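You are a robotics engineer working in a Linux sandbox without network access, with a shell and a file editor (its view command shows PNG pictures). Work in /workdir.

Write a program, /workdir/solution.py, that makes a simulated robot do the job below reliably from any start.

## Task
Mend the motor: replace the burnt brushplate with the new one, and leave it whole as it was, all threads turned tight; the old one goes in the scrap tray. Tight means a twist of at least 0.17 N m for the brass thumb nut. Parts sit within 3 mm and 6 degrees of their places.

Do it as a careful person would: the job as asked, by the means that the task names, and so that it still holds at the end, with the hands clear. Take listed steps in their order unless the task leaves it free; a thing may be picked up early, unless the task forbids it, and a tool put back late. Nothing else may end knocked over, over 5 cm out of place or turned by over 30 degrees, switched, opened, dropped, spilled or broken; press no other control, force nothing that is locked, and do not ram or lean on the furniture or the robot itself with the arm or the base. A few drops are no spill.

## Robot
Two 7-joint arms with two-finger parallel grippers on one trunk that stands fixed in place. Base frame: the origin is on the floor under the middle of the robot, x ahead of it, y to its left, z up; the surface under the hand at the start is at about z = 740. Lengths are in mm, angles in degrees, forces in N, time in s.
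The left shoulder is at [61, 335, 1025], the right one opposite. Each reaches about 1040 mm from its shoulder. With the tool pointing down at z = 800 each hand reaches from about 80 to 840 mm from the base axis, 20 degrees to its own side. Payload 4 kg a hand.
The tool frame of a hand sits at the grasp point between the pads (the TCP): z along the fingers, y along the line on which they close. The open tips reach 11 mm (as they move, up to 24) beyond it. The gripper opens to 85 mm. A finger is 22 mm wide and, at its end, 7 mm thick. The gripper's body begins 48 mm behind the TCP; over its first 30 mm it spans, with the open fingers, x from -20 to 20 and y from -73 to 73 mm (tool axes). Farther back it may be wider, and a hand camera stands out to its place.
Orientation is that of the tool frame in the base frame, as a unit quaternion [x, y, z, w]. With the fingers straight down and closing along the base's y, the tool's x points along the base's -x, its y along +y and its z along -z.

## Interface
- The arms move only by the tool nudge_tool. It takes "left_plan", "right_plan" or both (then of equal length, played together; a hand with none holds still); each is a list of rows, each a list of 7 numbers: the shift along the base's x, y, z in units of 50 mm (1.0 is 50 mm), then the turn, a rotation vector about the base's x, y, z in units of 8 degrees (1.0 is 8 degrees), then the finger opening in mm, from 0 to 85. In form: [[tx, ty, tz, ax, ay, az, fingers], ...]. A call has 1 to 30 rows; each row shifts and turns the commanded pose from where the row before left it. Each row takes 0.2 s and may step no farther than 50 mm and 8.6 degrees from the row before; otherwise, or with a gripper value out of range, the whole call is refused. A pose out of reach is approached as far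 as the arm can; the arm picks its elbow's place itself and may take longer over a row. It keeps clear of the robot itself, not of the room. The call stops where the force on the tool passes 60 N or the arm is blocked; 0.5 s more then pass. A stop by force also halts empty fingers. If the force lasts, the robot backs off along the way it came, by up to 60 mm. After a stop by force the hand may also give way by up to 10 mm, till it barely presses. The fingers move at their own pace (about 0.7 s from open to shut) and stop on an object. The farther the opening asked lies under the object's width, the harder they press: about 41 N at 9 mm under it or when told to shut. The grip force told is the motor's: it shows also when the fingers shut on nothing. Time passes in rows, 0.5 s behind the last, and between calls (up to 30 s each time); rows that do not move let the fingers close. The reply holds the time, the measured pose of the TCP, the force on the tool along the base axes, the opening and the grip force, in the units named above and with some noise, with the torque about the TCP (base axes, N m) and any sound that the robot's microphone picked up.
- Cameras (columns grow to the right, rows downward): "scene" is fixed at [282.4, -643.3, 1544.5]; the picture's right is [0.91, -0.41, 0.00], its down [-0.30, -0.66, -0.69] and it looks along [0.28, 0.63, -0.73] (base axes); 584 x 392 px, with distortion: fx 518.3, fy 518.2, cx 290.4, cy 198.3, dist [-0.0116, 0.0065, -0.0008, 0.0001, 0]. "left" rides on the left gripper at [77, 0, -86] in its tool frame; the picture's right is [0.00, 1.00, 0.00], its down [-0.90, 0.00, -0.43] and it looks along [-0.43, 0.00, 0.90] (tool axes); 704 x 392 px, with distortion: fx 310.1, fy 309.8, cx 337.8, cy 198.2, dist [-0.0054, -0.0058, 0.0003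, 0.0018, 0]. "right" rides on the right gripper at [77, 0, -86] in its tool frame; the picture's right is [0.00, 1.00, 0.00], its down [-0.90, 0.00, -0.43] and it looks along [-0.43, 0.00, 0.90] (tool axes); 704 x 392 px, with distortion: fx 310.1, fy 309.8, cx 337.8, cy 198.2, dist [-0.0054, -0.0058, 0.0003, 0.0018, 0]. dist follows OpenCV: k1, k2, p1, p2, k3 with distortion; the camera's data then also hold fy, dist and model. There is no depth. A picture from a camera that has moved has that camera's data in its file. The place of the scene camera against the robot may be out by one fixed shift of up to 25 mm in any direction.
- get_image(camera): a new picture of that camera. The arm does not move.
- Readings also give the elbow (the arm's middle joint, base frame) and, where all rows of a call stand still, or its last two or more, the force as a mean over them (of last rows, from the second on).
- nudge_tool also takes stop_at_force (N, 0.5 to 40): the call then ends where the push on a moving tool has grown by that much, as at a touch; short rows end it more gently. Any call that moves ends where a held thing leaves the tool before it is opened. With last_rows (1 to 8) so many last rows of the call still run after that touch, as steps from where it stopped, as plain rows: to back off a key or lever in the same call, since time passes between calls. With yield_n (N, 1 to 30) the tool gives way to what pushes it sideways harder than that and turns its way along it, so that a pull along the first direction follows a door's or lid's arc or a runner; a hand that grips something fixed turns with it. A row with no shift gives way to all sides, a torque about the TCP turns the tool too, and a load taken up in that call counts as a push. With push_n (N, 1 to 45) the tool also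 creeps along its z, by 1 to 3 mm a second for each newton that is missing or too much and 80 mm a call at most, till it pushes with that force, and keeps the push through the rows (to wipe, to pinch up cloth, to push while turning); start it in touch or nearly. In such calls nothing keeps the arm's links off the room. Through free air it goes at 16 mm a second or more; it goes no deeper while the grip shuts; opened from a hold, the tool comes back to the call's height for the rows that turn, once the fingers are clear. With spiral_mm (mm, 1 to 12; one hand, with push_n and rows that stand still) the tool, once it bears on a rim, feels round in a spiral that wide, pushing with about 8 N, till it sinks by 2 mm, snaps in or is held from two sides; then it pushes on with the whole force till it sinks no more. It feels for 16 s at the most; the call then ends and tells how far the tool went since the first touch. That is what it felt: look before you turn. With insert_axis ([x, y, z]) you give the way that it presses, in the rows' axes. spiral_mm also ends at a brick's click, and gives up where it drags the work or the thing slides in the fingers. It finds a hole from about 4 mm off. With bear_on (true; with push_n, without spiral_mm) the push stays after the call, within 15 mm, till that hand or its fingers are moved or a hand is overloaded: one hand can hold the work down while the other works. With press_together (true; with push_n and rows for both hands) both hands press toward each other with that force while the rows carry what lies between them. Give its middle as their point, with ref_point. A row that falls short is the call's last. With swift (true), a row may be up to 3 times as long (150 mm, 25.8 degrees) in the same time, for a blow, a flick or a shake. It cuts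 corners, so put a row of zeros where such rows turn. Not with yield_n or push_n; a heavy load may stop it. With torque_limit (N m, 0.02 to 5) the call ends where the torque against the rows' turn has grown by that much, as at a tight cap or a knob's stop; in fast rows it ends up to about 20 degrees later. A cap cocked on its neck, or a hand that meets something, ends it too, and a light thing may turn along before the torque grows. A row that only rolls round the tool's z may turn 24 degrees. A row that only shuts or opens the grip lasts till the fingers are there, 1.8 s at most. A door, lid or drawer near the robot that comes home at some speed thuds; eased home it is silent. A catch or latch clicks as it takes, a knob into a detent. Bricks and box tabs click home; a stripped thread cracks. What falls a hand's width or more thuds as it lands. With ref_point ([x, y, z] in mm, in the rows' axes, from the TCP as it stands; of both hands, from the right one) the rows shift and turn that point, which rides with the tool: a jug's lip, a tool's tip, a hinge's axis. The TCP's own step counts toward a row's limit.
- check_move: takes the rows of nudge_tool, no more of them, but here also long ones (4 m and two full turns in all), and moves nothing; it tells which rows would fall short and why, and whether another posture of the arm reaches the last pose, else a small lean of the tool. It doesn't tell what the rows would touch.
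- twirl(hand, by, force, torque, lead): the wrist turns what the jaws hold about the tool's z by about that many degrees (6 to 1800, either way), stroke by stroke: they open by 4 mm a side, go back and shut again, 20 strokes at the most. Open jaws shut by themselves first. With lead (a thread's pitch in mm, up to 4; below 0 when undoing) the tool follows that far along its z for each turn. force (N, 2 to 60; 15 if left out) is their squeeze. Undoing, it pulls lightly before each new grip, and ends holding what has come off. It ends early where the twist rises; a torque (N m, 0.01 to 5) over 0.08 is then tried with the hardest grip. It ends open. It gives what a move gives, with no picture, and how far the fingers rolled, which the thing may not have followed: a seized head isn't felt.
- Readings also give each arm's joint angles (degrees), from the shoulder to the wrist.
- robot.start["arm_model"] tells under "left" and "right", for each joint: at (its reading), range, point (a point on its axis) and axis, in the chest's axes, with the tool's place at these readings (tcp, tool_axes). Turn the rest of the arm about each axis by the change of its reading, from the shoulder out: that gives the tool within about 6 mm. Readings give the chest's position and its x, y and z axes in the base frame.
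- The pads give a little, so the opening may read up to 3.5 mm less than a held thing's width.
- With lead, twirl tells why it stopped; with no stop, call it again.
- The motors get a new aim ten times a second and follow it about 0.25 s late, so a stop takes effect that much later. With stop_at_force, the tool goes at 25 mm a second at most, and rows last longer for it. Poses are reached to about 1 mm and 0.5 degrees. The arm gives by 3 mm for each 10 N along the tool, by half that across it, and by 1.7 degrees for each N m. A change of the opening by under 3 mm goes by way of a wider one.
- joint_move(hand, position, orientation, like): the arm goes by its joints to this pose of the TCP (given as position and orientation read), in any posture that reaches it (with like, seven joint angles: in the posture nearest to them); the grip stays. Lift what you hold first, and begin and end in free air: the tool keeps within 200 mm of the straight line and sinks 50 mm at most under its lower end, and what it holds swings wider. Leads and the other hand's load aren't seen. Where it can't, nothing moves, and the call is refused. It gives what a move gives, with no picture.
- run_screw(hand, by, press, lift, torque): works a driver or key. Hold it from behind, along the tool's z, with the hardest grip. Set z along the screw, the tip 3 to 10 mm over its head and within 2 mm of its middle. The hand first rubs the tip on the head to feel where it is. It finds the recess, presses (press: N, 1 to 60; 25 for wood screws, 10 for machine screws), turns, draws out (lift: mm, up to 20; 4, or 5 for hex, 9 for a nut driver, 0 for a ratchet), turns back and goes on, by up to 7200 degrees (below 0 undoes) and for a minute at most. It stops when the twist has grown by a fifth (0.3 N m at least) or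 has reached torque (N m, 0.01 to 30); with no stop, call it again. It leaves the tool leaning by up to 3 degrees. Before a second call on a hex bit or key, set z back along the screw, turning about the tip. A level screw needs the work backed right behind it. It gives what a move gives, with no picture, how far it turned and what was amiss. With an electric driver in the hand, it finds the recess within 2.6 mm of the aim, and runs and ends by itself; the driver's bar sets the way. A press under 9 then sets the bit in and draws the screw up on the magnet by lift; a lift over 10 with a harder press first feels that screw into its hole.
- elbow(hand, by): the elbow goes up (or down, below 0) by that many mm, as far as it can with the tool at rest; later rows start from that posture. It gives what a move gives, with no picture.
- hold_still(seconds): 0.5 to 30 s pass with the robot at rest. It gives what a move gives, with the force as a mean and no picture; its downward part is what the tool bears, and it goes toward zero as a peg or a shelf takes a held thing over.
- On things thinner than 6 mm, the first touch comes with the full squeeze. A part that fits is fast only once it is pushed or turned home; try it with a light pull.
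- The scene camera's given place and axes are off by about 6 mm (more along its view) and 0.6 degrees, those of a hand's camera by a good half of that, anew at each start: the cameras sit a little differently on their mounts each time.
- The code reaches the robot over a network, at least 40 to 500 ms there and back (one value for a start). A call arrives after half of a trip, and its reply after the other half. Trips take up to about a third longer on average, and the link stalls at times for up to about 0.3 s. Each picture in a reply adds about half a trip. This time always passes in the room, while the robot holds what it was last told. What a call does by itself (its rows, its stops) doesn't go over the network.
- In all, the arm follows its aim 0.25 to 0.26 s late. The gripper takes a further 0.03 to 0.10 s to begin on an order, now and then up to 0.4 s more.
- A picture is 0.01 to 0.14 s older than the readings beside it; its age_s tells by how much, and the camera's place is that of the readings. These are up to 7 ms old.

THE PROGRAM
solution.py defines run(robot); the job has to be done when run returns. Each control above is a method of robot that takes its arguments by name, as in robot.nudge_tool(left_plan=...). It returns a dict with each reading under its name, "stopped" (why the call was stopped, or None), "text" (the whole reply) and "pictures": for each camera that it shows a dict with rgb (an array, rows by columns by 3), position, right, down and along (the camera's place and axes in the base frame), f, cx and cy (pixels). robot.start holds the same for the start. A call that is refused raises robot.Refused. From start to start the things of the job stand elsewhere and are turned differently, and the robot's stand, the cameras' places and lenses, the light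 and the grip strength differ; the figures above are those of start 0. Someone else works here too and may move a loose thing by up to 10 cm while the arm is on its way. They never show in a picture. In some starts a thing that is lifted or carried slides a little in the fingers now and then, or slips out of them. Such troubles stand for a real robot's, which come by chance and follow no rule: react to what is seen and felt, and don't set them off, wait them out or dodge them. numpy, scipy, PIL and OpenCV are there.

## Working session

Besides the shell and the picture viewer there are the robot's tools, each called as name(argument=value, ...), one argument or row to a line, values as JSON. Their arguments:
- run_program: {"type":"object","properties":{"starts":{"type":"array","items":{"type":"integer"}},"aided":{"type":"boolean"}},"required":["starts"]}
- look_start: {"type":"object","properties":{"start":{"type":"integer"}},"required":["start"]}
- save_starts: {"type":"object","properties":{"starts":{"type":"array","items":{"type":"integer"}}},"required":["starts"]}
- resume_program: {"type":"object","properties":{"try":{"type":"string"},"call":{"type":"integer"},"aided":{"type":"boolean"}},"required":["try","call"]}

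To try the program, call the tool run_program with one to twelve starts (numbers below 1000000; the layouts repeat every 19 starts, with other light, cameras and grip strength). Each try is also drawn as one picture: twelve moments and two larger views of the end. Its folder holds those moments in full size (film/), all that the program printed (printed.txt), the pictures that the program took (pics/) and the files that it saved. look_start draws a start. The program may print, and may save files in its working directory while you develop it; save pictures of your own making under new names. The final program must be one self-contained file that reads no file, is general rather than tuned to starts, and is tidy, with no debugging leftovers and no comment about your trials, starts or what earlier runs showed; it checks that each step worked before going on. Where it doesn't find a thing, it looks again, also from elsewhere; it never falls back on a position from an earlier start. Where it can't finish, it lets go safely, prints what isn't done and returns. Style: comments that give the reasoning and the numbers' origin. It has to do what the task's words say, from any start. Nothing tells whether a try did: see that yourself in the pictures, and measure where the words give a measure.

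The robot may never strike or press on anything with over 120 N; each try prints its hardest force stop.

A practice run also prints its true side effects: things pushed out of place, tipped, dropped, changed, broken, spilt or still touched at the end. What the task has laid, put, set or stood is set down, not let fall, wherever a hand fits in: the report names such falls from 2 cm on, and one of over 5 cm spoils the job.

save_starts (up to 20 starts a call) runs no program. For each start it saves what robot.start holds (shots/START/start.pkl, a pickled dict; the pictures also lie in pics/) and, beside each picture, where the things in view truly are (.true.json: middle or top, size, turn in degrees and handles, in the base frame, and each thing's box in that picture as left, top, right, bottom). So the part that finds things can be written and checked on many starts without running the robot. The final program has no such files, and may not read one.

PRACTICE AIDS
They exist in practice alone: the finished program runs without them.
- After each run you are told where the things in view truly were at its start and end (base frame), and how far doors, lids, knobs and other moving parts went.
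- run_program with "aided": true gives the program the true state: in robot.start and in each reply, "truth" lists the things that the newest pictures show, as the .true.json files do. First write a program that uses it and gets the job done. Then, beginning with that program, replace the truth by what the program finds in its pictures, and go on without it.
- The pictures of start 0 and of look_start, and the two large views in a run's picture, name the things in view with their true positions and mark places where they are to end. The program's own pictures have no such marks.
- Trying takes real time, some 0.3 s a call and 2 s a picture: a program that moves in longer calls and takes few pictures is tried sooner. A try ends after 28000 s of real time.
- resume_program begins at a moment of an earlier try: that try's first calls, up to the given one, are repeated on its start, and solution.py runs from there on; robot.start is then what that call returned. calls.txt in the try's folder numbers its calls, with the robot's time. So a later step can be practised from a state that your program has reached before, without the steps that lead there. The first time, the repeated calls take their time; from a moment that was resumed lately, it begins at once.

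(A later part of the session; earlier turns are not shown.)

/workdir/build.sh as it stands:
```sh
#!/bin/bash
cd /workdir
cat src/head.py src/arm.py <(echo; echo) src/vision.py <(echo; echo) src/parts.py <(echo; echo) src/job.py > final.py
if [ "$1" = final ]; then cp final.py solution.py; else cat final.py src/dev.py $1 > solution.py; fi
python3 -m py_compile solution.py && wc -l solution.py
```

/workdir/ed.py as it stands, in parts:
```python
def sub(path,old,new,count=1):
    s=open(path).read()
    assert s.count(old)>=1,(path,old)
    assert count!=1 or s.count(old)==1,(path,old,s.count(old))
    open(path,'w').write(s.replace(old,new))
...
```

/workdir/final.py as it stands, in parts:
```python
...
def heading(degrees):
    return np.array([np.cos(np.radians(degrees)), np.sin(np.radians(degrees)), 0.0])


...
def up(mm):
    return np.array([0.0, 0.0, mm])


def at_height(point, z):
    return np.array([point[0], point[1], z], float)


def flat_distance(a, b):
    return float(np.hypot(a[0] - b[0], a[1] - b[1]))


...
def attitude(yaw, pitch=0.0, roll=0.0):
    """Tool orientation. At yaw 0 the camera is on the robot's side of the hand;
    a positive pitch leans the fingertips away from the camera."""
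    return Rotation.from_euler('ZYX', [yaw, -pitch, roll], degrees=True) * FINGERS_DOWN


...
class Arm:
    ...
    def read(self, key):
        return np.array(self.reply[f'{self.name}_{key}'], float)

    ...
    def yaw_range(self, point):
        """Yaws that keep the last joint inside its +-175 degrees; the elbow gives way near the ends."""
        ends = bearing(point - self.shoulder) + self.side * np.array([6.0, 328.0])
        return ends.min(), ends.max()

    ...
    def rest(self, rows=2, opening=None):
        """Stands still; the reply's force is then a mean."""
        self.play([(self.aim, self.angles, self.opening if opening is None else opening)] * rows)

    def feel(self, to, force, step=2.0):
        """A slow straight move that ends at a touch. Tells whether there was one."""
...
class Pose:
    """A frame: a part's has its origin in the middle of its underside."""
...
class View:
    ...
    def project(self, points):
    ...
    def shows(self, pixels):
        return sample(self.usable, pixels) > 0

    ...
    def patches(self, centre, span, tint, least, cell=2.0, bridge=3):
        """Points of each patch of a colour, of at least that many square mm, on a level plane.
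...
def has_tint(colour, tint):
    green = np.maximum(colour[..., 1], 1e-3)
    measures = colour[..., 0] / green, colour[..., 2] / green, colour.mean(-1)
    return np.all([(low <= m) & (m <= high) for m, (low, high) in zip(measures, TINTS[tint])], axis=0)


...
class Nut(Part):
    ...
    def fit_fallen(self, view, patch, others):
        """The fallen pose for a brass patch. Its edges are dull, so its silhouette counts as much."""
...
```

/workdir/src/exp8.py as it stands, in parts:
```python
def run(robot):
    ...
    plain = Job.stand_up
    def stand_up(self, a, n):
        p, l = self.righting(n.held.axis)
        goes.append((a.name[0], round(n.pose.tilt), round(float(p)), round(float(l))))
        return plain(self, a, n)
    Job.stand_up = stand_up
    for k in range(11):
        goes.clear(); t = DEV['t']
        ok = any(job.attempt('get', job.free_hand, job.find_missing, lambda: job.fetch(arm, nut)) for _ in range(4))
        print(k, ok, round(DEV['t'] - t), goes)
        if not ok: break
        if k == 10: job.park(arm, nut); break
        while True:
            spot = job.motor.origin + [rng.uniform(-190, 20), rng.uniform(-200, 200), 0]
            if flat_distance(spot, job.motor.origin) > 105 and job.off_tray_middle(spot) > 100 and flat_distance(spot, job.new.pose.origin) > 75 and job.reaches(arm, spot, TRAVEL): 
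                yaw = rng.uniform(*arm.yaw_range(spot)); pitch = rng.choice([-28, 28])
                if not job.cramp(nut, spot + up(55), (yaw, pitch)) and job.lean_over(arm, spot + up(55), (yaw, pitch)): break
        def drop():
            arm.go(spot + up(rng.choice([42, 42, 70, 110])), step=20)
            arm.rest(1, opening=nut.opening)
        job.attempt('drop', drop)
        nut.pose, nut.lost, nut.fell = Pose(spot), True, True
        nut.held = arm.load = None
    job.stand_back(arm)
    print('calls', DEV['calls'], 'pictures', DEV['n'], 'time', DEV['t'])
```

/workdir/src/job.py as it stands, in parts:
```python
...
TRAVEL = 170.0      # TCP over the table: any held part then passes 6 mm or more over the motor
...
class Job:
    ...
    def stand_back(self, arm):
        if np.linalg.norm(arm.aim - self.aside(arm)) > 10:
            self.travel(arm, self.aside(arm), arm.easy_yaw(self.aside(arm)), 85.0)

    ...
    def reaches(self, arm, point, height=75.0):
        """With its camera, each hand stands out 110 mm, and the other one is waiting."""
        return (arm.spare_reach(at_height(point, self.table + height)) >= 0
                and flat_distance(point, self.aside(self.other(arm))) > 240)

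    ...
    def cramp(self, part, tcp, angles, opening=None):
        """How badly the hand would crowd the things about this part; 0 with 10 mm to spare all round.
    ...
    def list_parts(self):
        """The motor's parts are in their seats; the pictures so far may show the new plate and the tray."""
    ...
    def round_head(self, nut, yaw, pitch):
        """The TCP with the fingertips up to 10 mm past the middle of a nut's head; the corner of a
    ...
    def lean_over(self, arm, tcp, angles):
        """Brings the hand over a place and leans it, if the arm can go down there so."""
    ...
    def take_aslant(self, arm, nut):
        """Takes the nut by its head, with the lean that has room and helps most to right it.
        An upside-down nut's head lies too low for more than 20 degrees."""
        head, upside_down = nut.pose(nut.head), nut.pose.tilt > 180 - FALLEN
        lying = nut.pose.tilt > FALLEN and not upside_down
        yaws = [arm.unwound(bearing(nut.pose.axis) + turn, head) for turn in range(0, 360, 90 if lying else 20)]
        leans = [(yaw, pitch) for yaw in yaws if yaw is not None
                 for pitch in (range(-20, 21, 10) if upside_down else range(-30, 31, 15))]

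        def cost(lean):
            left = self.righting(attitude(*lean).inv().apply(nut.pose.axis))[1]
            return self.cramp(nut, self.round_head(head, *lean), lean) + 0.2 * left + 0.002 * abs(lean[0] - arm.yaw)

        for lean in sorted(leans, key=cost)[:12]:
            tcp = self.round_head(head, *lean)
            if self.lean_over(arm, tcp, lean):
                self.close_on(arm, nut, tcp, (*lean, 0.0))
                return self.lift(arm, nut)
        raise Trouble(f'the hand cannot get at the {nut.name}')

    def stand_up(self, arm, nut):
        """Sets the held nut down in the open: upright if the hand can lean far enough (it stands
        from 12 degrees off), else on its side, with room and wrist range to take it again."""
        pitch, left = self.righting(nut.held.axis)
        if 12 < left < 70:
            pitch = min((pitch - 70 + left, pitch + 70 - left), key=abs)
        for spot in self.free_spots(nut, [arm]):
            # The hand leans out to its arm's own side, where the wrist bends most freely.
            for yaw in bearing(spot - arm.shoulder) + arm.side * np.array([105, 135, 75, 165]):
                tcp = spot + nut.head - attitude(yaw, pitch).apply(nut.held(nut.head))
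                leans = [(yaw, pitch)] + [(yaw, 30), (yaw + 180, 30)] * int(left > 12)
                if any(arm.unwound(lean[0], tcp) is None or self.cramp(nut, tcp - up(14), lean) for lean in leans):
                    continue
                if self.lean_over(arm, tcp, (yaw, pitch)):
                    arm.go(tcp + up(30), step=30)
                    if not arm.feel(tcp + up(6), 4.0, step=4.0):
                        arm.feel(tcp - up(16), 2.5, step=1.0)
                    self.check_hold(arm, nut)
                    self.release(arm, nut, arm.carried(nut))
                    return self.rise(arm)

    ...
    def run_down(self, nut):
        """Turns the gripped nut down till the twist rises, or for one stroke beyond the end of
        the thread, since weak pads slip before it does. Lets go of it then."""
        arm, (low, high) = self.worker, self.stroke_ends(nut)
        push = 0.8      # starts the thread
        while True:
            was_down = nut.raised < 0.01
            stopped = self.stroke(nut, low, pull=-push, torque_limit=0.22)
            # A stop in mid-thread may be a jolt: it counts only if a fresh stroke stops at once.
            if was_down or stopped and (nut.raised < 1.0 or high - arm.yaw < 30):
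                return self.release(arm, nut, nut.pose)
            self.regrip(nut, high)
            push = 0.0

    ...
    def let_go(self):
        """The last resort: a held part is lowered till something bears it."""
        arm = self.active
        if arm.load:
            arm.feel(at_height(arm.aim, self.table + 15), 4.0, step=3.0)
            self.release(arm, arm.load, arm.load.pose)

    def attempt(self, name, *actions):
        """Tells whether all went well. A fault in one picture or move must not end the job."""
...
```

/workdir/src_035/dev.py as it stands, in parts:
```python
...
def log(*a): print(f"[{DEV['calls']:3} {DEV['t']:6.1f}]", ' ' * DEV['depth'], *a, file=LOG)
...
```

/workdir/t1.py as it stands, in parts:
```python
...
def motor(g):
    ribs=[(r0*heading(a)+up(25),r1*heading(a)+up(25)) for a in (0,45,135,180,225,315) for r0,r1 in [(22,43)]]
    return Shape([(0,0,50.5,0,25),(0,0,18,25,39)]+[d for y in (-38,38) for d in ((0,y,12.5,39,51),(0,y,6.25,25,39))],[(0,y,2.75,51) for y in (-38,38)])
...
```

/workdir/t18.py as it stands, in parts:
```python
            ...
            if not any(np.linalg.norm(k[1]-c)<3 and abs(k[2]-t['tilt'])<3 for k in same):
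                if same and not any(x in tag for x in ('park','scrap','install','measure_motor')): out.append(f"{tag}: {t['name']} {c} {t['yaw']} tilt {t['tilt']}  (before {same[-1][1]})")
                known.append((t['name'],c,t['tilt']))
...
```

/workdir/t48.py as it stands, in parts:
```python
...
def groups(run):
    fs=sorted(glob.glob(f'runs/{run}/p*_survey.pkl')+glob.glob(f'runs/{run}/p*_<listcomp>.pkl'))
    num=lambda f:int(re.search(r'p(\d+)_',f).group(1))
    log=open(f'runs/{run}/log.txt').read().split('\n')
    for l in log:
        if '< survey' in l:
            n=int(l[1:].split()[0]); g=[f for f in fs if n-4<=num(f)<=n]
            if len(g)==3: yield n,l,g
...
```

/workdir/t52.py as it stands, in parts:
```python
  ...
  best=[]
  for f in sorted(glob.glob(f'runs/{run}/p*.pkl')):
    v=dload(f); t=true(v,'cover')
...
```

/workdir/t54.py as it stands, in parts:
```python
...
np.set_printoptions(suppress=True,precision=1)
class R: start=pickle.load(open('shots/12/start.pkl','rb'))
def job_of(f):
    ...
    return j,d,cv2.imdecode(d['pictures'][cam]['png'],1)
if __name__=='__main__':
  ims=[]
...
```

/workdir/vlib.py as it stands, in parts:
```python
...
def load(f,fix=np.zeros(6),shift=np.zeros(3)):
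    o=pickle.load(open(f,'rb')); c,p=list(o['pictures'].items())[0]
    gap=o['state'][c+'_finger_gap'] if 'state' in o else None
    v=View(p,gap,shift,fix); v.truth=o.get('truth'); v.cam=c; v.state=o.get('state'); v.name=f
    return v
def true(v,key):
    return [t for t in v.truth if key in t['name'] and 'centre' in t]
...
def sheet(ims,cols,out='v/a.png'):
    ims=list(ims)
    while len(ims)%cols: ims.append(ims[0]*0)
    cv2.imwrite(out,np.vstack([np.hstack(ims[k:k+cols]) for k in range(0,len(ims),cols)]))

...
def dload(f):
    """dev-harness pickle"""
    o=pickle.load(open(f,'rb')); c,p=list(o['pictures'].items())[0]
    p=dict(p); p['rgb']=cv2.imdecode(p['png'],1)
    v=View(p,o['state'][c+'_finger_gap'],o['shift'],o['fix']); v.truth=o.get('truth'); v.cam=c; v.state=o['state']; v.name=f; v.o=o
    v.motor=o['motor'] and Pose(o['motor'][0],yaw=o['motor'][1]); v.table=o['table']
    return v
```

```bash
cd /workdir; python3 - <<'E'
from ed import *
sub('src/job.py', '''        """Takes the nut by its head, with the lean that has room and helps most to right it.
''', '''        """Takes the nut by its head: of the leans that have room, with the one that helps most to right it.
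''')
sub('src/job.py', '''            return self.cramp(nut, self.round_head(head, *lean), lean) + 0.2 * left + 0.002 * abs(lean[0] - arm.yaw)
''', '''            cramp = self.cramp(nut, self.round_head(nut, *lean), lean)
            return cramp ** 2 + 0.6 * left + 0.006 * abs(lean[0] - arm.yaw)
''')
sub('src/job.py', '''            tcp = self.round_head(head, *lean)
''', '''            tcp = self.round_head(nut, *lean)
''')
sub('src/job.py', '''self.cramp(nut, tcp - up(14), lean) for lean in leans):
''', '''self.cramp(nut, tcp - up(8), lean) > 1 for lean in leans):
''')
s=open('src/exp8.py').read()
a=s.index("        while True:"); b=s.index("        nut.pose, nut.lost")
s=s[:a]+'''        def drop():
            nonlocal spot
            for _ in range(2000):
                kind = rng.choice(['out', 'out', 'in', 'base', 'plate'])
                turn = 90 * rng.integers(4)
                if kind == 'out': spot = job.tray((70 + rng.uniform(15, 26)) * heading(turn) + rng.uniform(-60, 60) * heading(turn + 90)) - up(4)
                if kind == 'in': spot = job.tray((67 - rng.uniform(15, 26)) * heading(turn) + rng.uniform(-50, 50) * heading(turn + 90))
                if kind == 'base': spot = job.motor([-51 - rng.uniform(14, 24), rng.uniform(-70, 70), 0] if turn < 180 else [rng.uniform(-50, 50), (70 + rng.uniform(14, 24)) * (1 if turn > 200 else -1), 0])
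                if kind == 'plate': spot = job.new.pose.origin + (44 + rng.uniform(14, 22)) * heading(rng.uniform(0, 360))
                if not job.reaches(arm, spot, TRAVEL) or flat_distance(spot, job.motor.origin) < 64: continue
                yaw = rng.uniform(*arm.yaw_range(spot)); pitch = rng.choice([-28, 28])
                tcp = spot + up(rng.choice([26, 26, 50])) - attitude(yaw, pitch).apply(nut.held(nut.head))
                if job.cramp(nut, tcp, (yaw, pitch)) < 5 and job.lean_over(arm, tcp, (yaw, pitch)): break
            print('  drop', kind, np.round(spot))
            arm.feel(tcp, 4.0, step=5.0)
            arm.rest(1, opening=nut.opening)
        spot = job.motor.origin - [120, 0, 0]
        job.attempt('drop', drop)
'''+s[b:]
s=s.replace("for _ in range(4))","for _ in range(8))").replace("    job.stand_back(arm)","    job.let_go(); job.stand_back(arm)")
open('src/exp9.py','w').write(s)
E
./build.sh src/exp9.py; awk 'length>120' final.py
```

```text
1936 solution.py
```

run_program(
  starts=[12,0,1,2,3,5,8,9,10,14,16,17],
  aided=true,
)

```text
start 12: the program ran to its end; ended at 1292 s after 786 calls; force stops 0; side effects: none; picture: runs/037_start12/film.png
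truly, at the start (base frame, mm): new brushplate middle [541.0, 184.0, 747.0], turned -58.0 degrees; motor end cover middle [585.0, -50.0, 831.0], turned -90.0 degrees; brass thumb nut middle [585.0, -12.0, 850.0], turned -90.0 degrees; brass thumb nut middle [585.0, -88.0, 850.0], turned -90.0 degrees; scrap tray top [499.0, -209.0, 744.0], turned -98.0 degrees; scrap tray middle [499.0, -209.0, 752.0], turned -98.0 degrees; white loom lead middle [574.0, -526.0, 744.0]
truly, at the end (base frame, mm): new brushplate middle [541.0, 184.0, 747.0], turned -58.0 degrees; motor end cover middle [585.0, -50.0, 831.0], turned -90.0 degrees; brass thumb nut middle [585.0, -12.0, 850.0], turned -90.0 degrees; brass thumb nut middle [445.0, -19.0, 753.0], turned 162.0 degrees; scrap tray top [500.0, -207.0, 744.0], turned -99.0 degrees; white loom lead middle [574.0, -526.0, 744.0]
0 True 14 []
  drop out [ 504. -303.  740.]
1 True 98 [('r', 180, -55, 105), ('r', 70, -41, 0)]
  drop out [ 488. -292.  740.]
2 True 136 [('r', 70, 0, 71), ('r', 90, 30, 30), ('r', 70, -55, 1)]
  drop out [ 599. -197.  740.]
get: the right nut is not seen where it should be
3 True 109 [('r', 180, -55, 105), ('r', 70, -40, 0)]
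  drop out [ 595. -179.  740.]
4 True 71 [('r', 70, -55, 0)]
  drop out [ 483. -300.  740.]
5 True 99 [('r', 90, -55, 65), ('r', 70, -41, 0)]
drop: right arm stopped in row 12 (right hand): the held thing left the tool
6 True 160 [('r', 70, 2, 70), ('r', 90, 30, 30), ('r', 70, -55, 1)]
  drop out [ 446. -295.  740.]
7 True 104 [('r', 180, -55, 105), ('r', 70, -41, 0)]
  drop out [ 439. -293.  740.]
8 True 61 [('r', 70, -55, 0)]
  drop out [ 420. -144.  740.]
9 True 64 [('r', 90, -55, 5)]
  drop out [ 410. -211.  740.]
10 True 124 [('r', 180, -55, 105), ('r', 70, -41, 0)]
calls 786 pictures 63 time 1292.1

start 0: the program ran to its end; ended at 1763 s after 901 calls; force stops 0; side effects: none; picture: runs/037_start0/film.png
truly, at the start (base frame, mm): new brushplate middle [519.0, 130.0, 747.0], turned -38.0 degrees; motor end cover middle [635.0, -50.0, 831.0], turned -90.0 degrees; brass thumb nut middle [635.0, -12.0, 850.0], turned -90.0 degrees; brass thumb nut middle [635.0, -88.0, 850.0], turned -90.0 degrees; scrap tray top [656.0, -320.0, 744.0], turned -116.0 degrees
truly, at the end (base frame, mm): new brushplate middle [521.0, 123.0, 747.0], turned -38.0 degrees; motor end cover middle [635.0, -50.0, 831.0], turned -90.0 degrees; brass thumb nut middle [635.0, -12.0, 850.0], turned -90.0 degrees; brass thumb nut middle [508.0, 177.0, 751.0], turned 69.0 degrees; scrap tray top [660.0, -321.0, 744.0], turned -115.0 degrees
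0 True 18 []
  drop out [ 567. -274.  740.]
get: the right nut has slipped out of the fingers
get: right arm stopped in row 1 (right hand): the held thing left the tool
1 True 77 [('r', 70, -55, 1)]
  drop in [ 601. -321.  744.]
2 True 128 [('r', 90, 30, 30), ('r', 70, -40, 0)]
  drop in [ 711. -321.  744.]
3 True 124 [('r', 90, -55, 20), ('r', 70, -40, 0)]
  drop plate [496.  64. 740.]
4 True 112 [('r', 180, -55, 105), ('r', 70, -41, 0)]
  drop plate [504.  59. 740.]
5 True 118 [('r', 70, -30, 71), ('r', 90, -55, 5)]
  drop plate [574.  88. 740.]
6 True 125 [('r', 70, -55, 0)]
  drop out [ 662. -226.  740.]
7 True 165 [('r', 70, 1, 71), ('r', 90, 30, 30), ('r', 70, -40, 0)]
  drop out [ 572. -296.  740.]
8 True 76 [('r', 70, 30, 11)]
  drop out [ 701. -236.  740.]
get: right arm stopped in row 6 (right hand): the held thing left the tool
get: right arm stopped in row 6 (right hand): the held thing left the tool
9 True 219 [('r', 70, 30, 10), ('r', 180, -55, 105), ('r', 71, -40, 0)]
  drop plate [512. 180. 740.]
get: the right nut was not found
get: the right nut was not found
get: the right nut is not seen where it should be
get: the right nut is not seen where it should be
get: the right nut was not found
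get: the right nut was not found
get: the right nut is not seen where it should be
get: the right nut was not found
10 False 307 []
calls 901 pictures 128 time 1762.8

start 1: the program ran to its end; ended at 762 s after 426 calls; force stops 0; side effects: none; picture: runs/037_start1/film.png
truly, at the start (base frame, mm): new brushplate middle [534.0, 190.0, 747.0], turned -143.0 degrees; motor end cover middle [585.0, 0.0, 831.0], turned -90.0 degrees; brass thumb nut middle [585.0, 38.0, 850.0], turned -90.0 degrees; brass thumb nut middle [585.0, -38.0, 850.0], turned -90.0 degrees; scrap tray top [563.0, -226.0, 744.0], turned -90.0 degrees; scrap tray middle [563.0, -226.0, 752.0], turned -90.0 degrees; white loom lead middle [574.0, -476.0, 744.0]; white loom plug middle [719.0, -410.0, 748.0], turned -90.0 degrees; red loom lead middle [620.0, -511.0, 744.0]
truly, at the end (base frame, mm): new brushplate middle [534.0, 190.0, 747.0], turned -143.0 degrees; motor end cover middle [585.0, 0.0, 831.0], turned -90.0 degrees; brass thumb nut middle [585.0, 38.0, 850.0], turned -90.0 degrees; brass thumb nut middle [517.0, -187.0, 755.0], turned -51.0 degrees; scrap tray top [563.0, -222.0, 744.0], turned -88.0 degrees; white loom lead middle [574.0, -476.0, 744.0]
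0 True 15 []
  drop in [ 572. -180.  744.]
1 True 105 [('r', 90, -55, 50), ('r', 90, -55, 5)]
  drop out [ 477. -278.  740.]
get: the fingers shut to 0 mm on the right nut
get: the right nut is not seen where it should be
get: right arm stopped in row 6 (right hand): the held thing left the tool
get: right arm stopped in row 6 (right hand): the held thing left the tool
2 True 245 [('r', 180, -55, 105), ('r', 70, -40, 0), ('r', 70, -41, 0)]
  drop in [ 520. -186.  744.]
get: the right nut is not seen where it should be
get: the fingers met something on the way to the right nut
get: the fingers met something on the way to the right nut
get: the fingers met something on the way to the right nut
get: the fingers met something on the way to the right nut
get: the fingers met something on the way to the right nut
get: the fingers met something on the way to the right nut
get: the fingers met something on the way to the right nut
3 False 204 []
calls 426 pictures 45 time 762.1

start 2: the program ran to its end; ended at 1594 s after 899 calls; force stops 0; side effects: none; picture: runs/037_start2/film.png
truly, at the start (base frame, mm): new brushplate middle [591.0, 251.0, 747.0], turned 69.0 degrees; motor end cover middle [635.0, 50.0, 831.0], turned -90.0 degrees; brass thumb nut middle [635.0, 88.0, 850.0], turned -90.0 degrees; brass thumb nut middle [635.0, 12.0, 850.0], turned -90.0 degrees; scrap tray top [624.0, -188.0, 744.0], turned -89.0 degrees; scrap tray middle [624.0, -188.0, 752.0], turned -89.0 degrees; white loom lead middle [623.0, -426.0, 744.0]; white loom plug middle [769.0, -360.0, 748.0], turned -90.0 degrees
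truly, at the end (base frame, mm): new brushplate middle [594.0, 251.0, 747.0], turned 71.0 degrees; motor end cover middle [635.0, 50.0, 831.0], turned -90.0 degrees; brass thumb nut middle [635.0, 88.0, 850.0], turned -90.0 degrees; brass thumb nut middle [525.0, -40.0, 753.0], turned 157.0 degrees; scrap tray top [634.0, -193.0, 744.0], turned -92.0 degrees
0 True 16 []
  drop plate [635. 290. 740.]
1 True 70 [('l', 70, -41, 0)]
  drop plate [585. 184. 740.]
2 True 106 [('l', 180, -55, 105), ('l', 70, -40, 0)]
drop: left arm stopped in row 12 (left hand): the held thing left the tool
3 True 24 []
  drop plate [526. 252. 740.]
get: the right nut has slipped out of the fingers
4 True 224 [('l', 90, -11, 90), ('l', 90, -55, 90), ('l', 90, 30, 30), ('l', 70, -41, 0)]
  drop base [564. 112. 740.]
get: the right nut has slipped out of the fingers
5 True 86 [('l', 90, -55, 5)]
  drop base [626. 141. 740.]
6 True 76 [('l', 70, -40, 0)]
drop: left arm stopped in row 21 (left hand): the held thing left the tool
7 True 141 [('l', 90, -55, 20), ('l', 90, -55, 20), ('l', 70, -40, 0)]
  drop plate [648. 270. 740.]
get: the right nut was not found
get: the right nut was not found
get: the right nut is not seen where it should be
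get: the right nut is not seen where it should be
get: the right nut is not seen where it should be
8 True 285 [('l', 70, -29, 71), ('l', 70, 30, 10)]
drop: left arm stopped in row 9 (left hand): the held thing left the tool
get: left arm stopped in row 5 (left hand): the held thing left the tool
9 True 221 [('l', 180, -55, 105), ('l', 70, -41, 0), ('l', 180, -55, 105), ('l', 70, -40, 0)]
  drop plate [553. 300. 740.]
10 True 71 [('l', 70, -55, 0)]
calls 899 pictures 101 time 1594.0

start 3: the program ran to its end; ended at 949 s after 569 calls; force stops 0; side effects: none; picture: runs/037_start3/film.png
truly, at the start (base frame, mm): new brushplate middle [430.0, 82.0, 747.0], turned -2.0 degrees; motor end cover middle [585.0, -50.0, 831.0], turned -90.0 degrees; brass thumb nut middle [585.0, -12.0, 850.0], turned -90.0 degrees; brass thumb nut middle [585.0, -88.0, 850.0], turned -90.0 degrees; scrap tray top [513.0, -309.0, 744.0], turned -74.0 degrees; scrap tray middle [513.0, -309.0, 752.0], turned -74.0 degrees; white loom lead middle [574.0, -526.0, 744.0]; white loom plug middle [719.0, -460.0, 748.0], turned -90.0 degrees; red loom lead middle [620.0, -561.0, 744.0]; blue loom lead middle [615.0, -604.0, 744.0]; red loom plug middle [718.0, -617.0, 748.0], turned -180.0 degrees; blue loom plug middle [654.0, -682.0, 748.0], turned -180.0 degrees
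truly, at the end (base frame, mm): new brushplate middle [430.0, 82.0, 747.0], turned -2.0 degrees; motor end cover middle [585.0, -50.0, 831.0], turned -90.0 degrees; brass thumb nut middle [585.0, -12.0, 850.0], turned -90.0 degrees; brass thumb nut middle [479.0, -365.0, 762.0], turned -73.0 degrees; scrap tray top [516.0, -314.0, 744.0], turned -75.0 degrees; white loom lead middle [574.0, -526.0, 744.0]; scrap tray middle [516.0, -314.0, 752.0], turned -75.0 degrees
0 True 14 []
  drop out [ 544. -204.  740.]
1 True 101 [('r', 180, -55, 105), ('r', 71, -40, 0)]
  drop in [ 472. -319.  744.]
2 True 77 [('r', 90, -55, 5)]
  drop plate [364.  89. 740.]
3 True 130 [('r', 70, 28, 71), ('r', 90, 30, 45), ('r', 71, -41, 0)]
  drop in [ 473. -275.  744.]
4 True 94 [('r', 180, -55, 105), ('r', 70, -41, 1)]
  drop in [ 468. -327.  744.]
5 True 34 []
  drop in [ 518. -360.  744.]
get: the right nut was not found
get: the right nut was not found
get: the right nut was not found
get: the right nut was not found
get: the right nut was not found
get: the right nut was not found
get: the right nut was not found
get: the right nut was not found
6 False 294 []
calls 569 pictures 106 time 949.5

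start 5: the program ran to its end; ended at 1233 s after 711 calls; force stops 0; side effects: none; picture: runs/037_start5/film.png
truly, at the start (base frame, mm): new brushplate middle [534.0, 171.0, 747.0], turned -150.0 degrees; motor end cover middle [635.0, -50.0, 831.0], turned -90.0 degrees; brass thumb nut middle [635.0, -12.0, 850.0], turned -90.0 degrees; brass thumb nut middle [635.0, -88.0, 850.0], turned -90.0 degrees; scrap tray top [649.0, -314.0, 744.0], turned -55.0 degrees; scrap tray middle [649.0, -314.0, 752.0], turned -55.0 degrees
truly, at the end (base frame, mm): new brushplate middle [534.0, 171.0, 747.0], turned -150.0 degrees; motor end cover middle [635.0, -50.0, 831.0], turned -90.0 degrees; brass thumb nut middle [635.0, -12.0, 850.0], turned -90.0 degrees; brass thumb nut middle [693.0, -333.0, 755.0], turned -35.0 degrees; scrap tray top [652.0, -312.0, 744.0], turned -55.0 degrees
0 True 13 []
  drop out [ 535. -310.  740.]
1 True 106 [('r', 70, -55, 16), ('r', 70, -40, 0)]
  drop plate [488. 207. 740.]
2 True 56 [('r', 70, -41, 0)]
  drop out [ 590. -391.  740.]
3 True 102 [('r', 90, -55, 65), ('r', 90, -55, 5)]
  drop out [ 555. -324.  740.]
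4 True 61 [('r', 70, -55, 1)]
  drop out [ 598. -384.  740.]
get: the right nut has slipped out of the fingers
5 True 113 [('r', 180, -55, 105), ('r', 90, -55, 5)]
  drop in [ 609. -325.  744.]
6 True 62 [('r', 70, -40, 0)]
  drop out [ 641. -213.  740.]
7 True 106 [('r', 71, 30, 26), ('r', 70, -40, 0)]
  drop base [ 598. -134.  740.]
8 True 71 [('r', 70, -40, 0)]
  drop in [ 696. -344.  744.]
get: the right nut was not found
get: the right nut was not found
get: the right nut was not found
get: the right nut was not found
get: the right nut was not found
get: the right nut was not found
get: the right nut was not found
get: the right nut was not found
9 False 294 []
calls 711 pictures 110 time 1233.1

start 8: the program crashed; ended at 543 s after 290 calls; force stops 0; side effects: none; picture: runs/037_start8/film.png
truly, at the start (base frame, mm): new brushplate middle [537.0, 55.0, 747.0], turned 58.0 degrees; motor end cover middle [685.0, -50.0, 831.0], turned -90.0 degrees; brass thumb nut middle [685.0, -12.0, 850.0], turned -90.0 degrees; brass thumb nut middle [685.0, -88.0, 850.0], turned -90.0 degrees; scrap tray top [664.0, -315.0, 744.0], turned -106.0 degrees; scrap tray middle [664.0, -315.0, 752.0], turned -106.0 degrees
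truly, at the end (base frame, mm): new brushplate middle [537.0, 55.0, 747.0], turned 58.0 degrees; motor end cover middle [685.0, -50.0, 831.0], turned -90.0 degrees; brass thumb nut middle [685.0, -12.0, 850.0], turned -90.0 degrees; brass thumb nut middle [612.0, -354.0, 757.0], turned -128.0 degrees; scrap tray top [667.0, -316.0, 744.0], turned -101.0 degrees; scrap tray middle [667.0, -316.0, 752.0], turned -101.0 degrees; white loom lead middle [674.0, -526.0, 744.0]; white loom plug middle [819.0, -460.0, 748.0], turned -90.0 degrees; red loom lead middle [720.0, -561.0, 744.0]; blue loom lead middle [715.0, -604.0, 744.0]; red loom plug middle [818.0, -617.0, 748.0], turned -180.0 degrees
0 True 14 []
  drop out [ 597. -394.  740.]
1 True 72 [('r', 70, -41, 0)]
  drop in [ 622. -323.  744.]
get: the fingers shut to 30 mm on the right nut
get: the fingers shut to 29 mm on the right nut
get: the fingers shut to 30 mm on the right nut
get: the fingers met something on the way to the right nut
get: the fingers met something on the way to the right nut
get: the fingers met something on the way to the right nut
get: the fingers shut to 27 mm on the right nut
get: the fingers shut to 28 mm on the right nut
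2 False 277 []
Traceback (most recent call last):
  File "solution.py", line 1935, in run
    job.let_go(); job.stand_back(arm)
                  ~~~~~~~~~~~~~~^^^^^
  File "solution.py", line 880, in stand_back
    self.travel(arm, self.aside(arm), arm.easy_yaw(self.aside(arm)), 85.0)
    ~~~~~~~~~~~^^^^^^^^^^^^^^^^^^^^^^^^^^^^^^^^^^^^^^^^^^^^^^^^^^^^^^^^^^^
  File "solution.py", line 901, in travel
    self.rise(arm)
    ~~~~~~~~~^^^^^
  File "solution.py", line 885, in rise
    arm.go(arm.within_reach(at_height(arm.aim, max(arm.aim[2], self.table + TRAVEL))), arm.yaw, step=30)
    ~~~~~~^^^^^^^^^^^^^^^^^^^^^^^^^^^^^^^^^^^^^^^^^^^^^^^^^^^^^^^^^^^^^^^^^^^^^^^^^^^^^^^^^^^^^^^^^^^^^^
  File "solution.py", line 219, in go
    raise Trouble(f'{self.name} arm {stopped}')
<run_path>.Trouble: right arm stopped in row 6 (right hand): the held thing left the tool

start 9: the program ran to its end; ended at 1102 s after 636 calls; force stops 0; side effects: none; picture: runs/037_start9/film.png
truly, at the start (base frame, mm): new brushplate middle [692.0, 136.0, 747.0], turned 91.0 degrees; motor end cover middle [635.0, 0.0, 831.0], turned -90.0 degrees; brass thumb nut middle [635.0, 38.0, 850.0], turned -90.0 degrees; brass thumb nut middle [635.0, -38.0, 850.0], turned -90.0 degrees; scrap tray top [638.0, -198.0, 744.0], turned -104.0 degrees; scrap tray middle [638.0, -198.0, 752.0], turned -104.0 degrees
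truly, at the end (base frame, mm): new brushplate middle [692.0, 136.0, 747.0], turned 91.0 degrees; motor end cover middle [635.0, 0.0, 831.0], turned -90.0 degrees; brass thumb nut middle [635.0, 38.0, 850.0], turned -90.0 degrees; brass thumb nut middle [496.0, -31.0, 753.0], turned -102.0 degrees; scrap tray top [639.0, -199.0, 744.0], turned -105.0 degrees
0 True 22 []
  drop plate [674. 197. 740.]
1 True 75 [('l', 70, -40, 0)]
drop: left arm stopped in row 8 (left hand): the held thing left the tool
get: left arm stopped in row 1 (left hand): the held thing left the tool
2 True 125 [('l', 180, -55, 105), ('l', 70, -41, 0), ('l', 90, -55, 5)]
  drop base [562.  26. 740.]
3 True 59 [('l', 70, -41, 0)]
  drop base [563. -33. 740.]
4 True 61 [('l', 70, -40, 0)]
  drop plate [645. 182. 740.]
5 True 73 [('l', 70, -41, 0)]
  drop base [609.  88. 740.]
get: left arm stopped in row 6 (left hand): the held thing left the tool
6 True 100 [('l', 70, 30, 10)]
  drop base [595.  89. 740.]
7 True 66 [('l', 70, -41, 0)]
  drop plate [721. 192. 740.]
8 True 74 [('l', 71, -40, 0)]
  drop out [ 553. -151.  740.]
9 True 98 [('l', 180, -55, 105), ('l', 70, -41, 0)]
  drop base [563.  -6. 740.]
10 True 59 [('l', 70, -41, 0)]
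calls 636 pictures 49 time 1101.7

start 10: the program ran to its end; ended at 822 s after 507 calls; force stops 0; side effects: none; picture: runs/037_start10/film.png
truly, at the start (base frame, mm): new brushplate middle [616.0, 258.0, 747.0], turned 59.0 degrees; motor end cover middle [535.0, 100.0, 831.0], turned -90.0 degrees; brass thumb nut middle [535.0, 138.0, 850.0], turned -90.0 degrees; brass thumb nut middle [535.0, 62.0, 850.0], turned -90.0 degrees; scrap tray top [589.0, -69.0, 744.0], turned -86.0 degrees
truly, at the end (base frame, mm): new brushplate middle [616.0, 258.0, 747.0], turned 59.0 degrees; motor end cover middle [535.0, 100.0, 831.0], turned -90.0 degrees; brass thumb nut middle [535.0, 138.0, 850.0], turned -90.0 degrees; brass thumb nut middle [633.0, -65.0, 755.0], turned 64.0 degrees; scrap tray top [589.0, -70.0, 744.0], turned -86.0 degrees; white loom lead middle [523.0, -376.0, 744.0]; blue loom lead middle [564.0, -454.0, 744.0]; red loom lead middle [570.0, -412.0, 744.0]; blue loom plug middle [604.0, -532.0, 748.0], turned 180.0 degrees
0 True 14 []
drop: left arm stopped in row 10 (left hand): the held thing left the tool
1 True 93 [('l', 180, -55, 105), ('l', 70, -40, 0)]
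  drop base [507. 187. 740.]
get: left arm stopped in row 3 (left hand): the held thing left the tool
2 True 134 [('l', 180, -55, 105), ('l', 70, -41, 0), ('l', 70, 30, 11)]
  drop in [539. -36. 744.]
3 True 20 []
  drop out [494. -35. 740.]
4 True 133 [('l', 70, -16, 70), ('l', 90, 30, 30), ('l', 70, -41, 0)]
  drop in [637. -61. 744.]
get: the right nut was not found
get: the right nut was not found
get: the right nut was not found
get: the right nut was not found
get: the right nut was not found
get: the right nut was not found
get: the right nut was not found
get: the right nut was not found
5 False 230 []
calls 507 pictures 101 time 821.9

start 14: the program ran to its end; ended at 1255 s after 779 calls; force stops 0; side effects: none; picture: runs/037_start14/film.png
truly, at the start (base frame, mm): new brushplate middle [441.0, 114.0, 747.0], turned 163.0 degrees; motor end cover middle [535.0, -50.0, 831.0], turned -90.0 degrees; brass thumb nut middle [535.0, -12.0, 850.0], turned -90.0 degrees; brass thumb nut middle [535.0, -88.0, 850.0], turned -90.0 degrees; scrap tray top [608.0, -300.0, 744.0], turned -86.0 degrees; scrap tray middle [608.0, -300.0, 752.0], turned -86.0 degrees; white loom plug middle [669.0, -460.0, 748.0], turned -90.0 degrees; white loom lead middle [524.0, -526.0, 744.0]; motor leaflet middle [757.0, 49.0, 873.0], turned -89.0 degrees; red loom lead middle [570.0, -561.0, 744.0]
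truly, at the end (base frame, mm): new brushplate middle [441.0, 114.0, 747.0], turned 163.0 degrees; motor end cover middle [535.0, -50.0, 831.0], turned -90.0 degrees; brass thumb nut middle [535.0, -12.0, 850.0], turned -90.0 degrees; brass thumb nut middle [617.0, -256.0, 755.0], turned -148.0 degrees; scrap tray top [609.0, -301.0, 744.0], turned -85.0 degrees; white loom lead middle [524.0, -526.0, 744.0]; red loom lead middle [570.0, -561.0, 744.0]; blue loom lead middle [565.0, -604.0, 744.0]
0 True 14 []
  drop base [508.  37. 740.]
1 True 68 [('r', 70, -41, 0)]
  drop out [ 516. -305.  740.]
2 True 60 [('r', 70, -55, 1)]
  drop plate [382.  94. 740.]
3 True 91 [('r', 180, -55, 105), ('r', 70, -40, 0)]
  drop out [ 616. -389.  740.]
4 True 64 [('r', 90, -55, 5)]
drop: right arm stopped in row 1 (right hand): the held thing left the tool
5 True 92 [('r', 180, -55, 105), ('r', 70, -40, 0)]
  drop plate [480.  69. 740.]
get: right arm stopped in row 1 (right hand): the held thing left the tool
get: right arm stopped in row 6 (right hand): the held thing left the tool
get: right arm stopped in row 1 (right hand): the held thing left the tool
6 True 225 [('r', 90, -55, 90), ('r', 180, -55, 105), ('r', 180, -55, 105), ('r', 70, -40, 0), ('r', 90, -55, 5)]
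  drop plate [474. 165. 740.]
7 True 102 [('r', 70, -30, 70), ('r', 90, -55, 5)]
  drop in [ 608. -261.  744.]
get: the right nut was not found
get: the right nut was not found
get: the right nut was not found
get: the right nut was not found
get: the right nut was not found
get: the right nut was not found
get: the right nut was not found
get: the right nut was not found
8 False 320 []
calls 779 pictures 121 time 1255.2

start 16: the program ran to its end; ended at 337 s after 148 calls; force stops 0; side effects: none; picture: runs/037_start16/film.png
truly, at the start (base frame, mm): new brushplate middle [541.0, 167.0, 747.0], turned -116.0 degrees; motor end cover middle [685.0, -50.0, 831.0], turned -90.0 degrees; brass thumb nut middle [685.0, -12.0, 850.0], turned -90.0 degrees; brass thumb nut middle [685.0, -88.0, 850.0], turned -90.0 degrees; scrap tray top [658.0, -313.0, 744.0], turned -107.0 degrees
truly, at the end (base frame, mm): 
0 True 15 []
  drop in [ 615. -268.  744.]
get: there is no free place for the right nut
get: there is no free place for the right nut
get: there is no free place for the right nut
get: there is no free place for the right nut
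get: there is no free place for the right nut
get: there is no free place for the right nut
get: there is no free place for the right nut
get: there is no free place for the right nut
1 False 135 [('r', 70, -55, 0), ('r', 70, -55, 0), ('r', 70, -55, 0), ('r', 70, -55, 0), ('r', 70, -55, 0), ('r', 70, -55, 0), ('r', 70, -55, 0), ('r', 70, -55, 0)]
calls 148 pictures 29 time 336.9

start 17: the program ran to its end; ended at 1128 s after 638 calls; force stops 0; side effects: none; picture: runs/037_start17/film.png
truly, at the start (base frame, mm): new brushplate middle [658.0, 203.0, 747.0], turned -120.0 degrees; motor end cover middle [585.0, 0.0, 831.0], turned -90.0 degrees; brass thumb nut middle [585.0, 38.0, 850.0], turned -90.0 degrees; brass thumb nut middle [585.0, -38.0, 850.0], turned -90.0 degrees; scrap tray top [551.0, -255.0, 744.0], turned -55.0 degrees; scrap tray middle [551.0, -255.0, 752.0], turned -55.0 degrees
truly, at the end (base frame, mm): new brushplate middle [658.0, 203.0, 747.0], turned -120.0 degrees; motor end cover middle [585.0, 0.0, 831.0], turned -90.0 degrees; brass thumb nut middle [585.0, 38.0, 850.0], turned -90.0 degrees; brass thumb nut middle [437.0, -199.0, 755.0], turned 39.0 degrees; scrap tray top [475.0, -144.0, 744.0], turned 1.0 degrees; white loom lead middle [574.0, -476.0, 744.0]
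0 True 14 []
  drop out [ 591. -348.  740.]
get: the fingers shut to 0 mm on the right nut
1 True 136 [('r', 180, -55, 105), ('r', 70, -41, 0)]
  drop base [518.  37. 740.]
2 True 102 [('r', 180, -55, 105), ('r', 70, -41, 0)]
  drop out [ 460. -288.  740.]
3 True 138 [('r', 70, 30, 70), ('r', 90, 30, 45), ('r', 70, -41, 0)]
  drop in [ 515. -270.  744.]
4 True 113 [('r', 90, 30, 90), ('r', 90, -55, 5)]
  drop out [ 484. -320.  740.]
5 True 98 [('r', 90, -55, 65), ('r', 70, -41, 0)]
  drop out [ 569. -328.  740.]
get: right arm stopped in row 6 (right hand): the held thing left the tool
6 True 138 [('r', 70, -55, 46), ('r', 70, -41, 0)]
  drop in [ 522. -200.  744.]
get: there is no free place for the right nut
get: there is no free place for the right nut
get: there is no free place for the right nut
get: there is no free place for the right nut
get: there is no free place for the right nut
get: there is no free place for the right nut
get: there is no free place for the right nut
get: there is no free place for the right nut
7 False 131 [('r', 70, -55, 1), ('r', 70, -55, 1), ('r', 70, -55, 1), ('r', 70, -55, 1), ('r', 70, -55, 1), ('r', 70, -55, 1), ('r', 70, -55, 1), ('r', 70, -55, 1)]
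calls 638 pictures 62 time 1128.1
```

```bash
cd /workdir; sed -n '/def dload/,$p' vlib.py; cat > t55.py <<'E'
import pickle,sys,cv2,numpy as np,glob,re
from vlib import *
exec(open('src/job.py').read())
class R: start=pickle.load(open('shots/12/start.pkl','rb'))
J=Job(R)
def job_of(f):
    d=pickle.load(open(f,'rb')); j=J
    j.table=d['table']; j.motor=Pose(d['motor'][0],yaw=d['motor'][1]); j.views=[]; j.list_parts(); j.tray=Pose(d['tray'][0],yaw=d['tray'][1])
    for p,(n,pose,h) in zip(j.parts,d['parts']): p.pose=Pose(pose[0],Rotation.from_quat(pose[1])); p.lost=False
    cam=list(d['pictures'])[0]; j.worker=j.active=j.arms[cam=='right']
    return j,dload(f)
def before(run,pat,k=0):
    L=open(f'runs/{run}/log.txt').read().split('\n')
    i=[n for n,l in enumerate(L) if 'TROUBLE' in l and pat in l][k]
    return int(re.match(r'\[ *(\d+)',L[i]).group(1))
def first_lookout(run,k=0):
    n=before(run,'not found',k)
    fs=[f for f in sorted(glob.glob(f'runs/{run}/p*.pkl')) if int(f.split('/p')[-1][:3])<=n]
    return fs[-9:]
if __name__=='__main__':
  ims=[]
  for s in (3,5,10,14,0,2):
    fs=first_lookout(f'037_start{s}')
    def key(f):
        v=dload(f); t=[t for t in true(v,'nut') if t['centre'][2]<800]
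        return np.linalg.norm(v.eye-t[0]['centre']) if t and v.shows(v.project(np.array([[t[0]['centre']]])))[0,0] else 1e9
    for f in sorted(fs,key=key)[:2]:
        if key(f)>1e8: continue
        j,v=job_of(f); t=[t for t in true(v,'nut') if t['centre'][2]<800][0]; c=np.array(t['centre'])
        px=v.project(c); im=cv2.getRectSubPix(np.ascontiguousarray(v.picture['rgb'][...,::-1]),(80,80),tuple(map(float,px)))
        m=cv2.getRectSubPix((has_tint(v.colour,'brass')*255).astype(np.uint8),(80,80),tuple(map(float,px)))
        im=cv2.resize(np.hstack([im,np.dstack([m]*3)]),None,fx=3,fy=3,interpolation=0); cv2.putText(im,f[9:-13]+f" tilt {t['tilt']}",(4,14),0,.5,(0,255,255),1); ims.append(im)
        col=cv2.getRectSubPix(v.colour,(9,9),tuple(map(float,px))).reshape(-1,3)
        print(f,c,t['tilt'],'r/g',np.percentile(col[:,0]/col[:,1],[10,50,90]),'b/g',np.percentile(col[:,2]/col[:,1],[10,50,90]),'v',np.percentile(col.mean(1),[10,50,90]))
        for z in (740,744):
            ps=[p for p in v.patches(at_height(c,z),80,'brass',50,cell=1.,bridge=9) if flat_distance(p.mean(0),c)<45]
            print('   ',z,[(len(p),np.ptp(p,axis=0).max(),round(j.nuts[0].fit_fallen(v,p,())[1],2)) for p in ps])
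  sheet(ims,3)
E
python3 t55.py
```

```text
def dload(f):
    """dev-harness pickle"""
    o=pickle.load(open(f,'rb')); c,p=list(o['pictures'].items())[0]
    p=dict(p); p['rgb']=cv2.imdecode(p['png'],1)
    v=View(p,o['state'][c+'_finger_gap'],o['shift'],o['fix']); v.truth=o.get('truth'); v.cam=c; v.state=o['state']; v.name=f; v.o=o
    v.motor=o['motor'] and Pose(o['motor'][0],yaw=o['motor'][1]); v.table=o['table']
    return v
runs/037_start3/p401_lookouts.pkl [ 479. -365.  762.] 132 r/g [1.41 1.46 1.68] b/g [0.25 0.34 0.37] v [0.38 0.43 0.47]
    740 []
    744 []
runs/037_start3/p399_lookouts.pkl [ 479. -365.  762.] 132 r/g [1.35 1.41 1.6 ] b/g [0.32 0.38 0.42] v [0.34 0.46 0.56]
    740 [(78, np.float64(11.0), np.float64(0.26))]
    744 [(75, np.float64(11.0), np.float64(0.24))]
runs/037_start5/p545_lookouts.pkl [ 693. -333.  755.] 70 r/g [1.34 1.45 1.59] b/g [0.4  0.43 0.45] v [0.41 0.48 0.5 ]
    740 [(180, np.float64(21.0), np.float64(0.4))]
    744 [(177, np.float64(22.0), np.float64(0.39))]
runs/037_start5/p547_lookouts.pkl [ 693. -333.  755.] 70 r/g [1.4  1.56 1.75] b/g [0.38 0.41 0.45] v [0.38 0.45 0.47]
    740 [(134, np.float64(22.0), np.float64(0.34))]
    744 [(131, np.float64(22.0), np.float64(0.35))]
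runs/037_start10/p357_lookouts.pkl [633. -65. 755.] 70 r/g [1.37 1.43 1.99] b/g [0.34 0.39 0.41] v [0.51 0.57 0.61]
    740 [(147, np.float64(21.0), np.float64(0.32))]
    744 [(142, np.float64(20.0), np.float64(0.32))]
runs/037_start10/p359_lookouts.pkl [633. -65. 755.] 70 r/g [1.55 2.01 4.13] b/g [0.15 0.31 0.37] v [0.34 0.42 0.46]
    740 []
    744 []
runs/037_start14/p597_lookouts.pkl [ 617. -256.  755.] 71 r/g [1.43 1.5  1.59] b/g [0.39 0.42 0.43] v [0.46 0.49 0.49]
    740 [(78, np.float64(13.0), np.float64(0.33))]
    744 [(75, np.float64(12.0), np.float64(0.32))]
runs/037_start14/p599_lookouts.pkl [ 617. -256.  755.] 71 r/g [1.46 1.61 1.72] b/g [0.39 0.42 0.45] v [0.43 0.46 0.48]
    740 [(71, np.float64(10.0), np.float64(0.23))]
    744 [(71, np.float64(10.0), np.float64(0.23))]
runs/037_start0/p760_lookouts.pkl [508. 177. 751.] 70 r/g [1.26 1.33 1.39] b/g [0.39 0.41 0.54] v [0.32 0.45 0.55]
    740 [(604, np.float64(50.0), np.float64(0.3))]
    744 [(603, np.float64(50.0), np.float64(0.32))]
runs/037_start0/p753_lookouts.pkl [508. 177. 751.] 70 r/g [1.3  1.31 1.32] b/g [0.4  0.42 0.43] v [0.49 0.5  0.51]
    740 [(877, np.float64(49.0), np.float64(0.37))]
    744 [(834, np.float64(48.0), np.float64(0.38))]
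runs/037_start2/p546_lookouts.pkl [648. 274. 751.] 70 r/g [1.27 1.3  1.32] b/g [0.38 0.39 0.42] v [0.48 0.5  0.52]
    740 [(908, np.float64(56.0), np.float64(0.4))]
    744 [(884, np.float64(55.0), np.float64(0.44))]
runs/037_start2/p548_lookouts.pkl [648. 274. 751.] 70 r/g [1.26 1.27 1.43] b/g [0.35 0.41 0.44] v [0.43 0.5  0.52]
    740 [(650, np.float64(56.0), np.float64(0.27))]
    744 [(637, np.float64(54.0), np.float64(0.29))]
```

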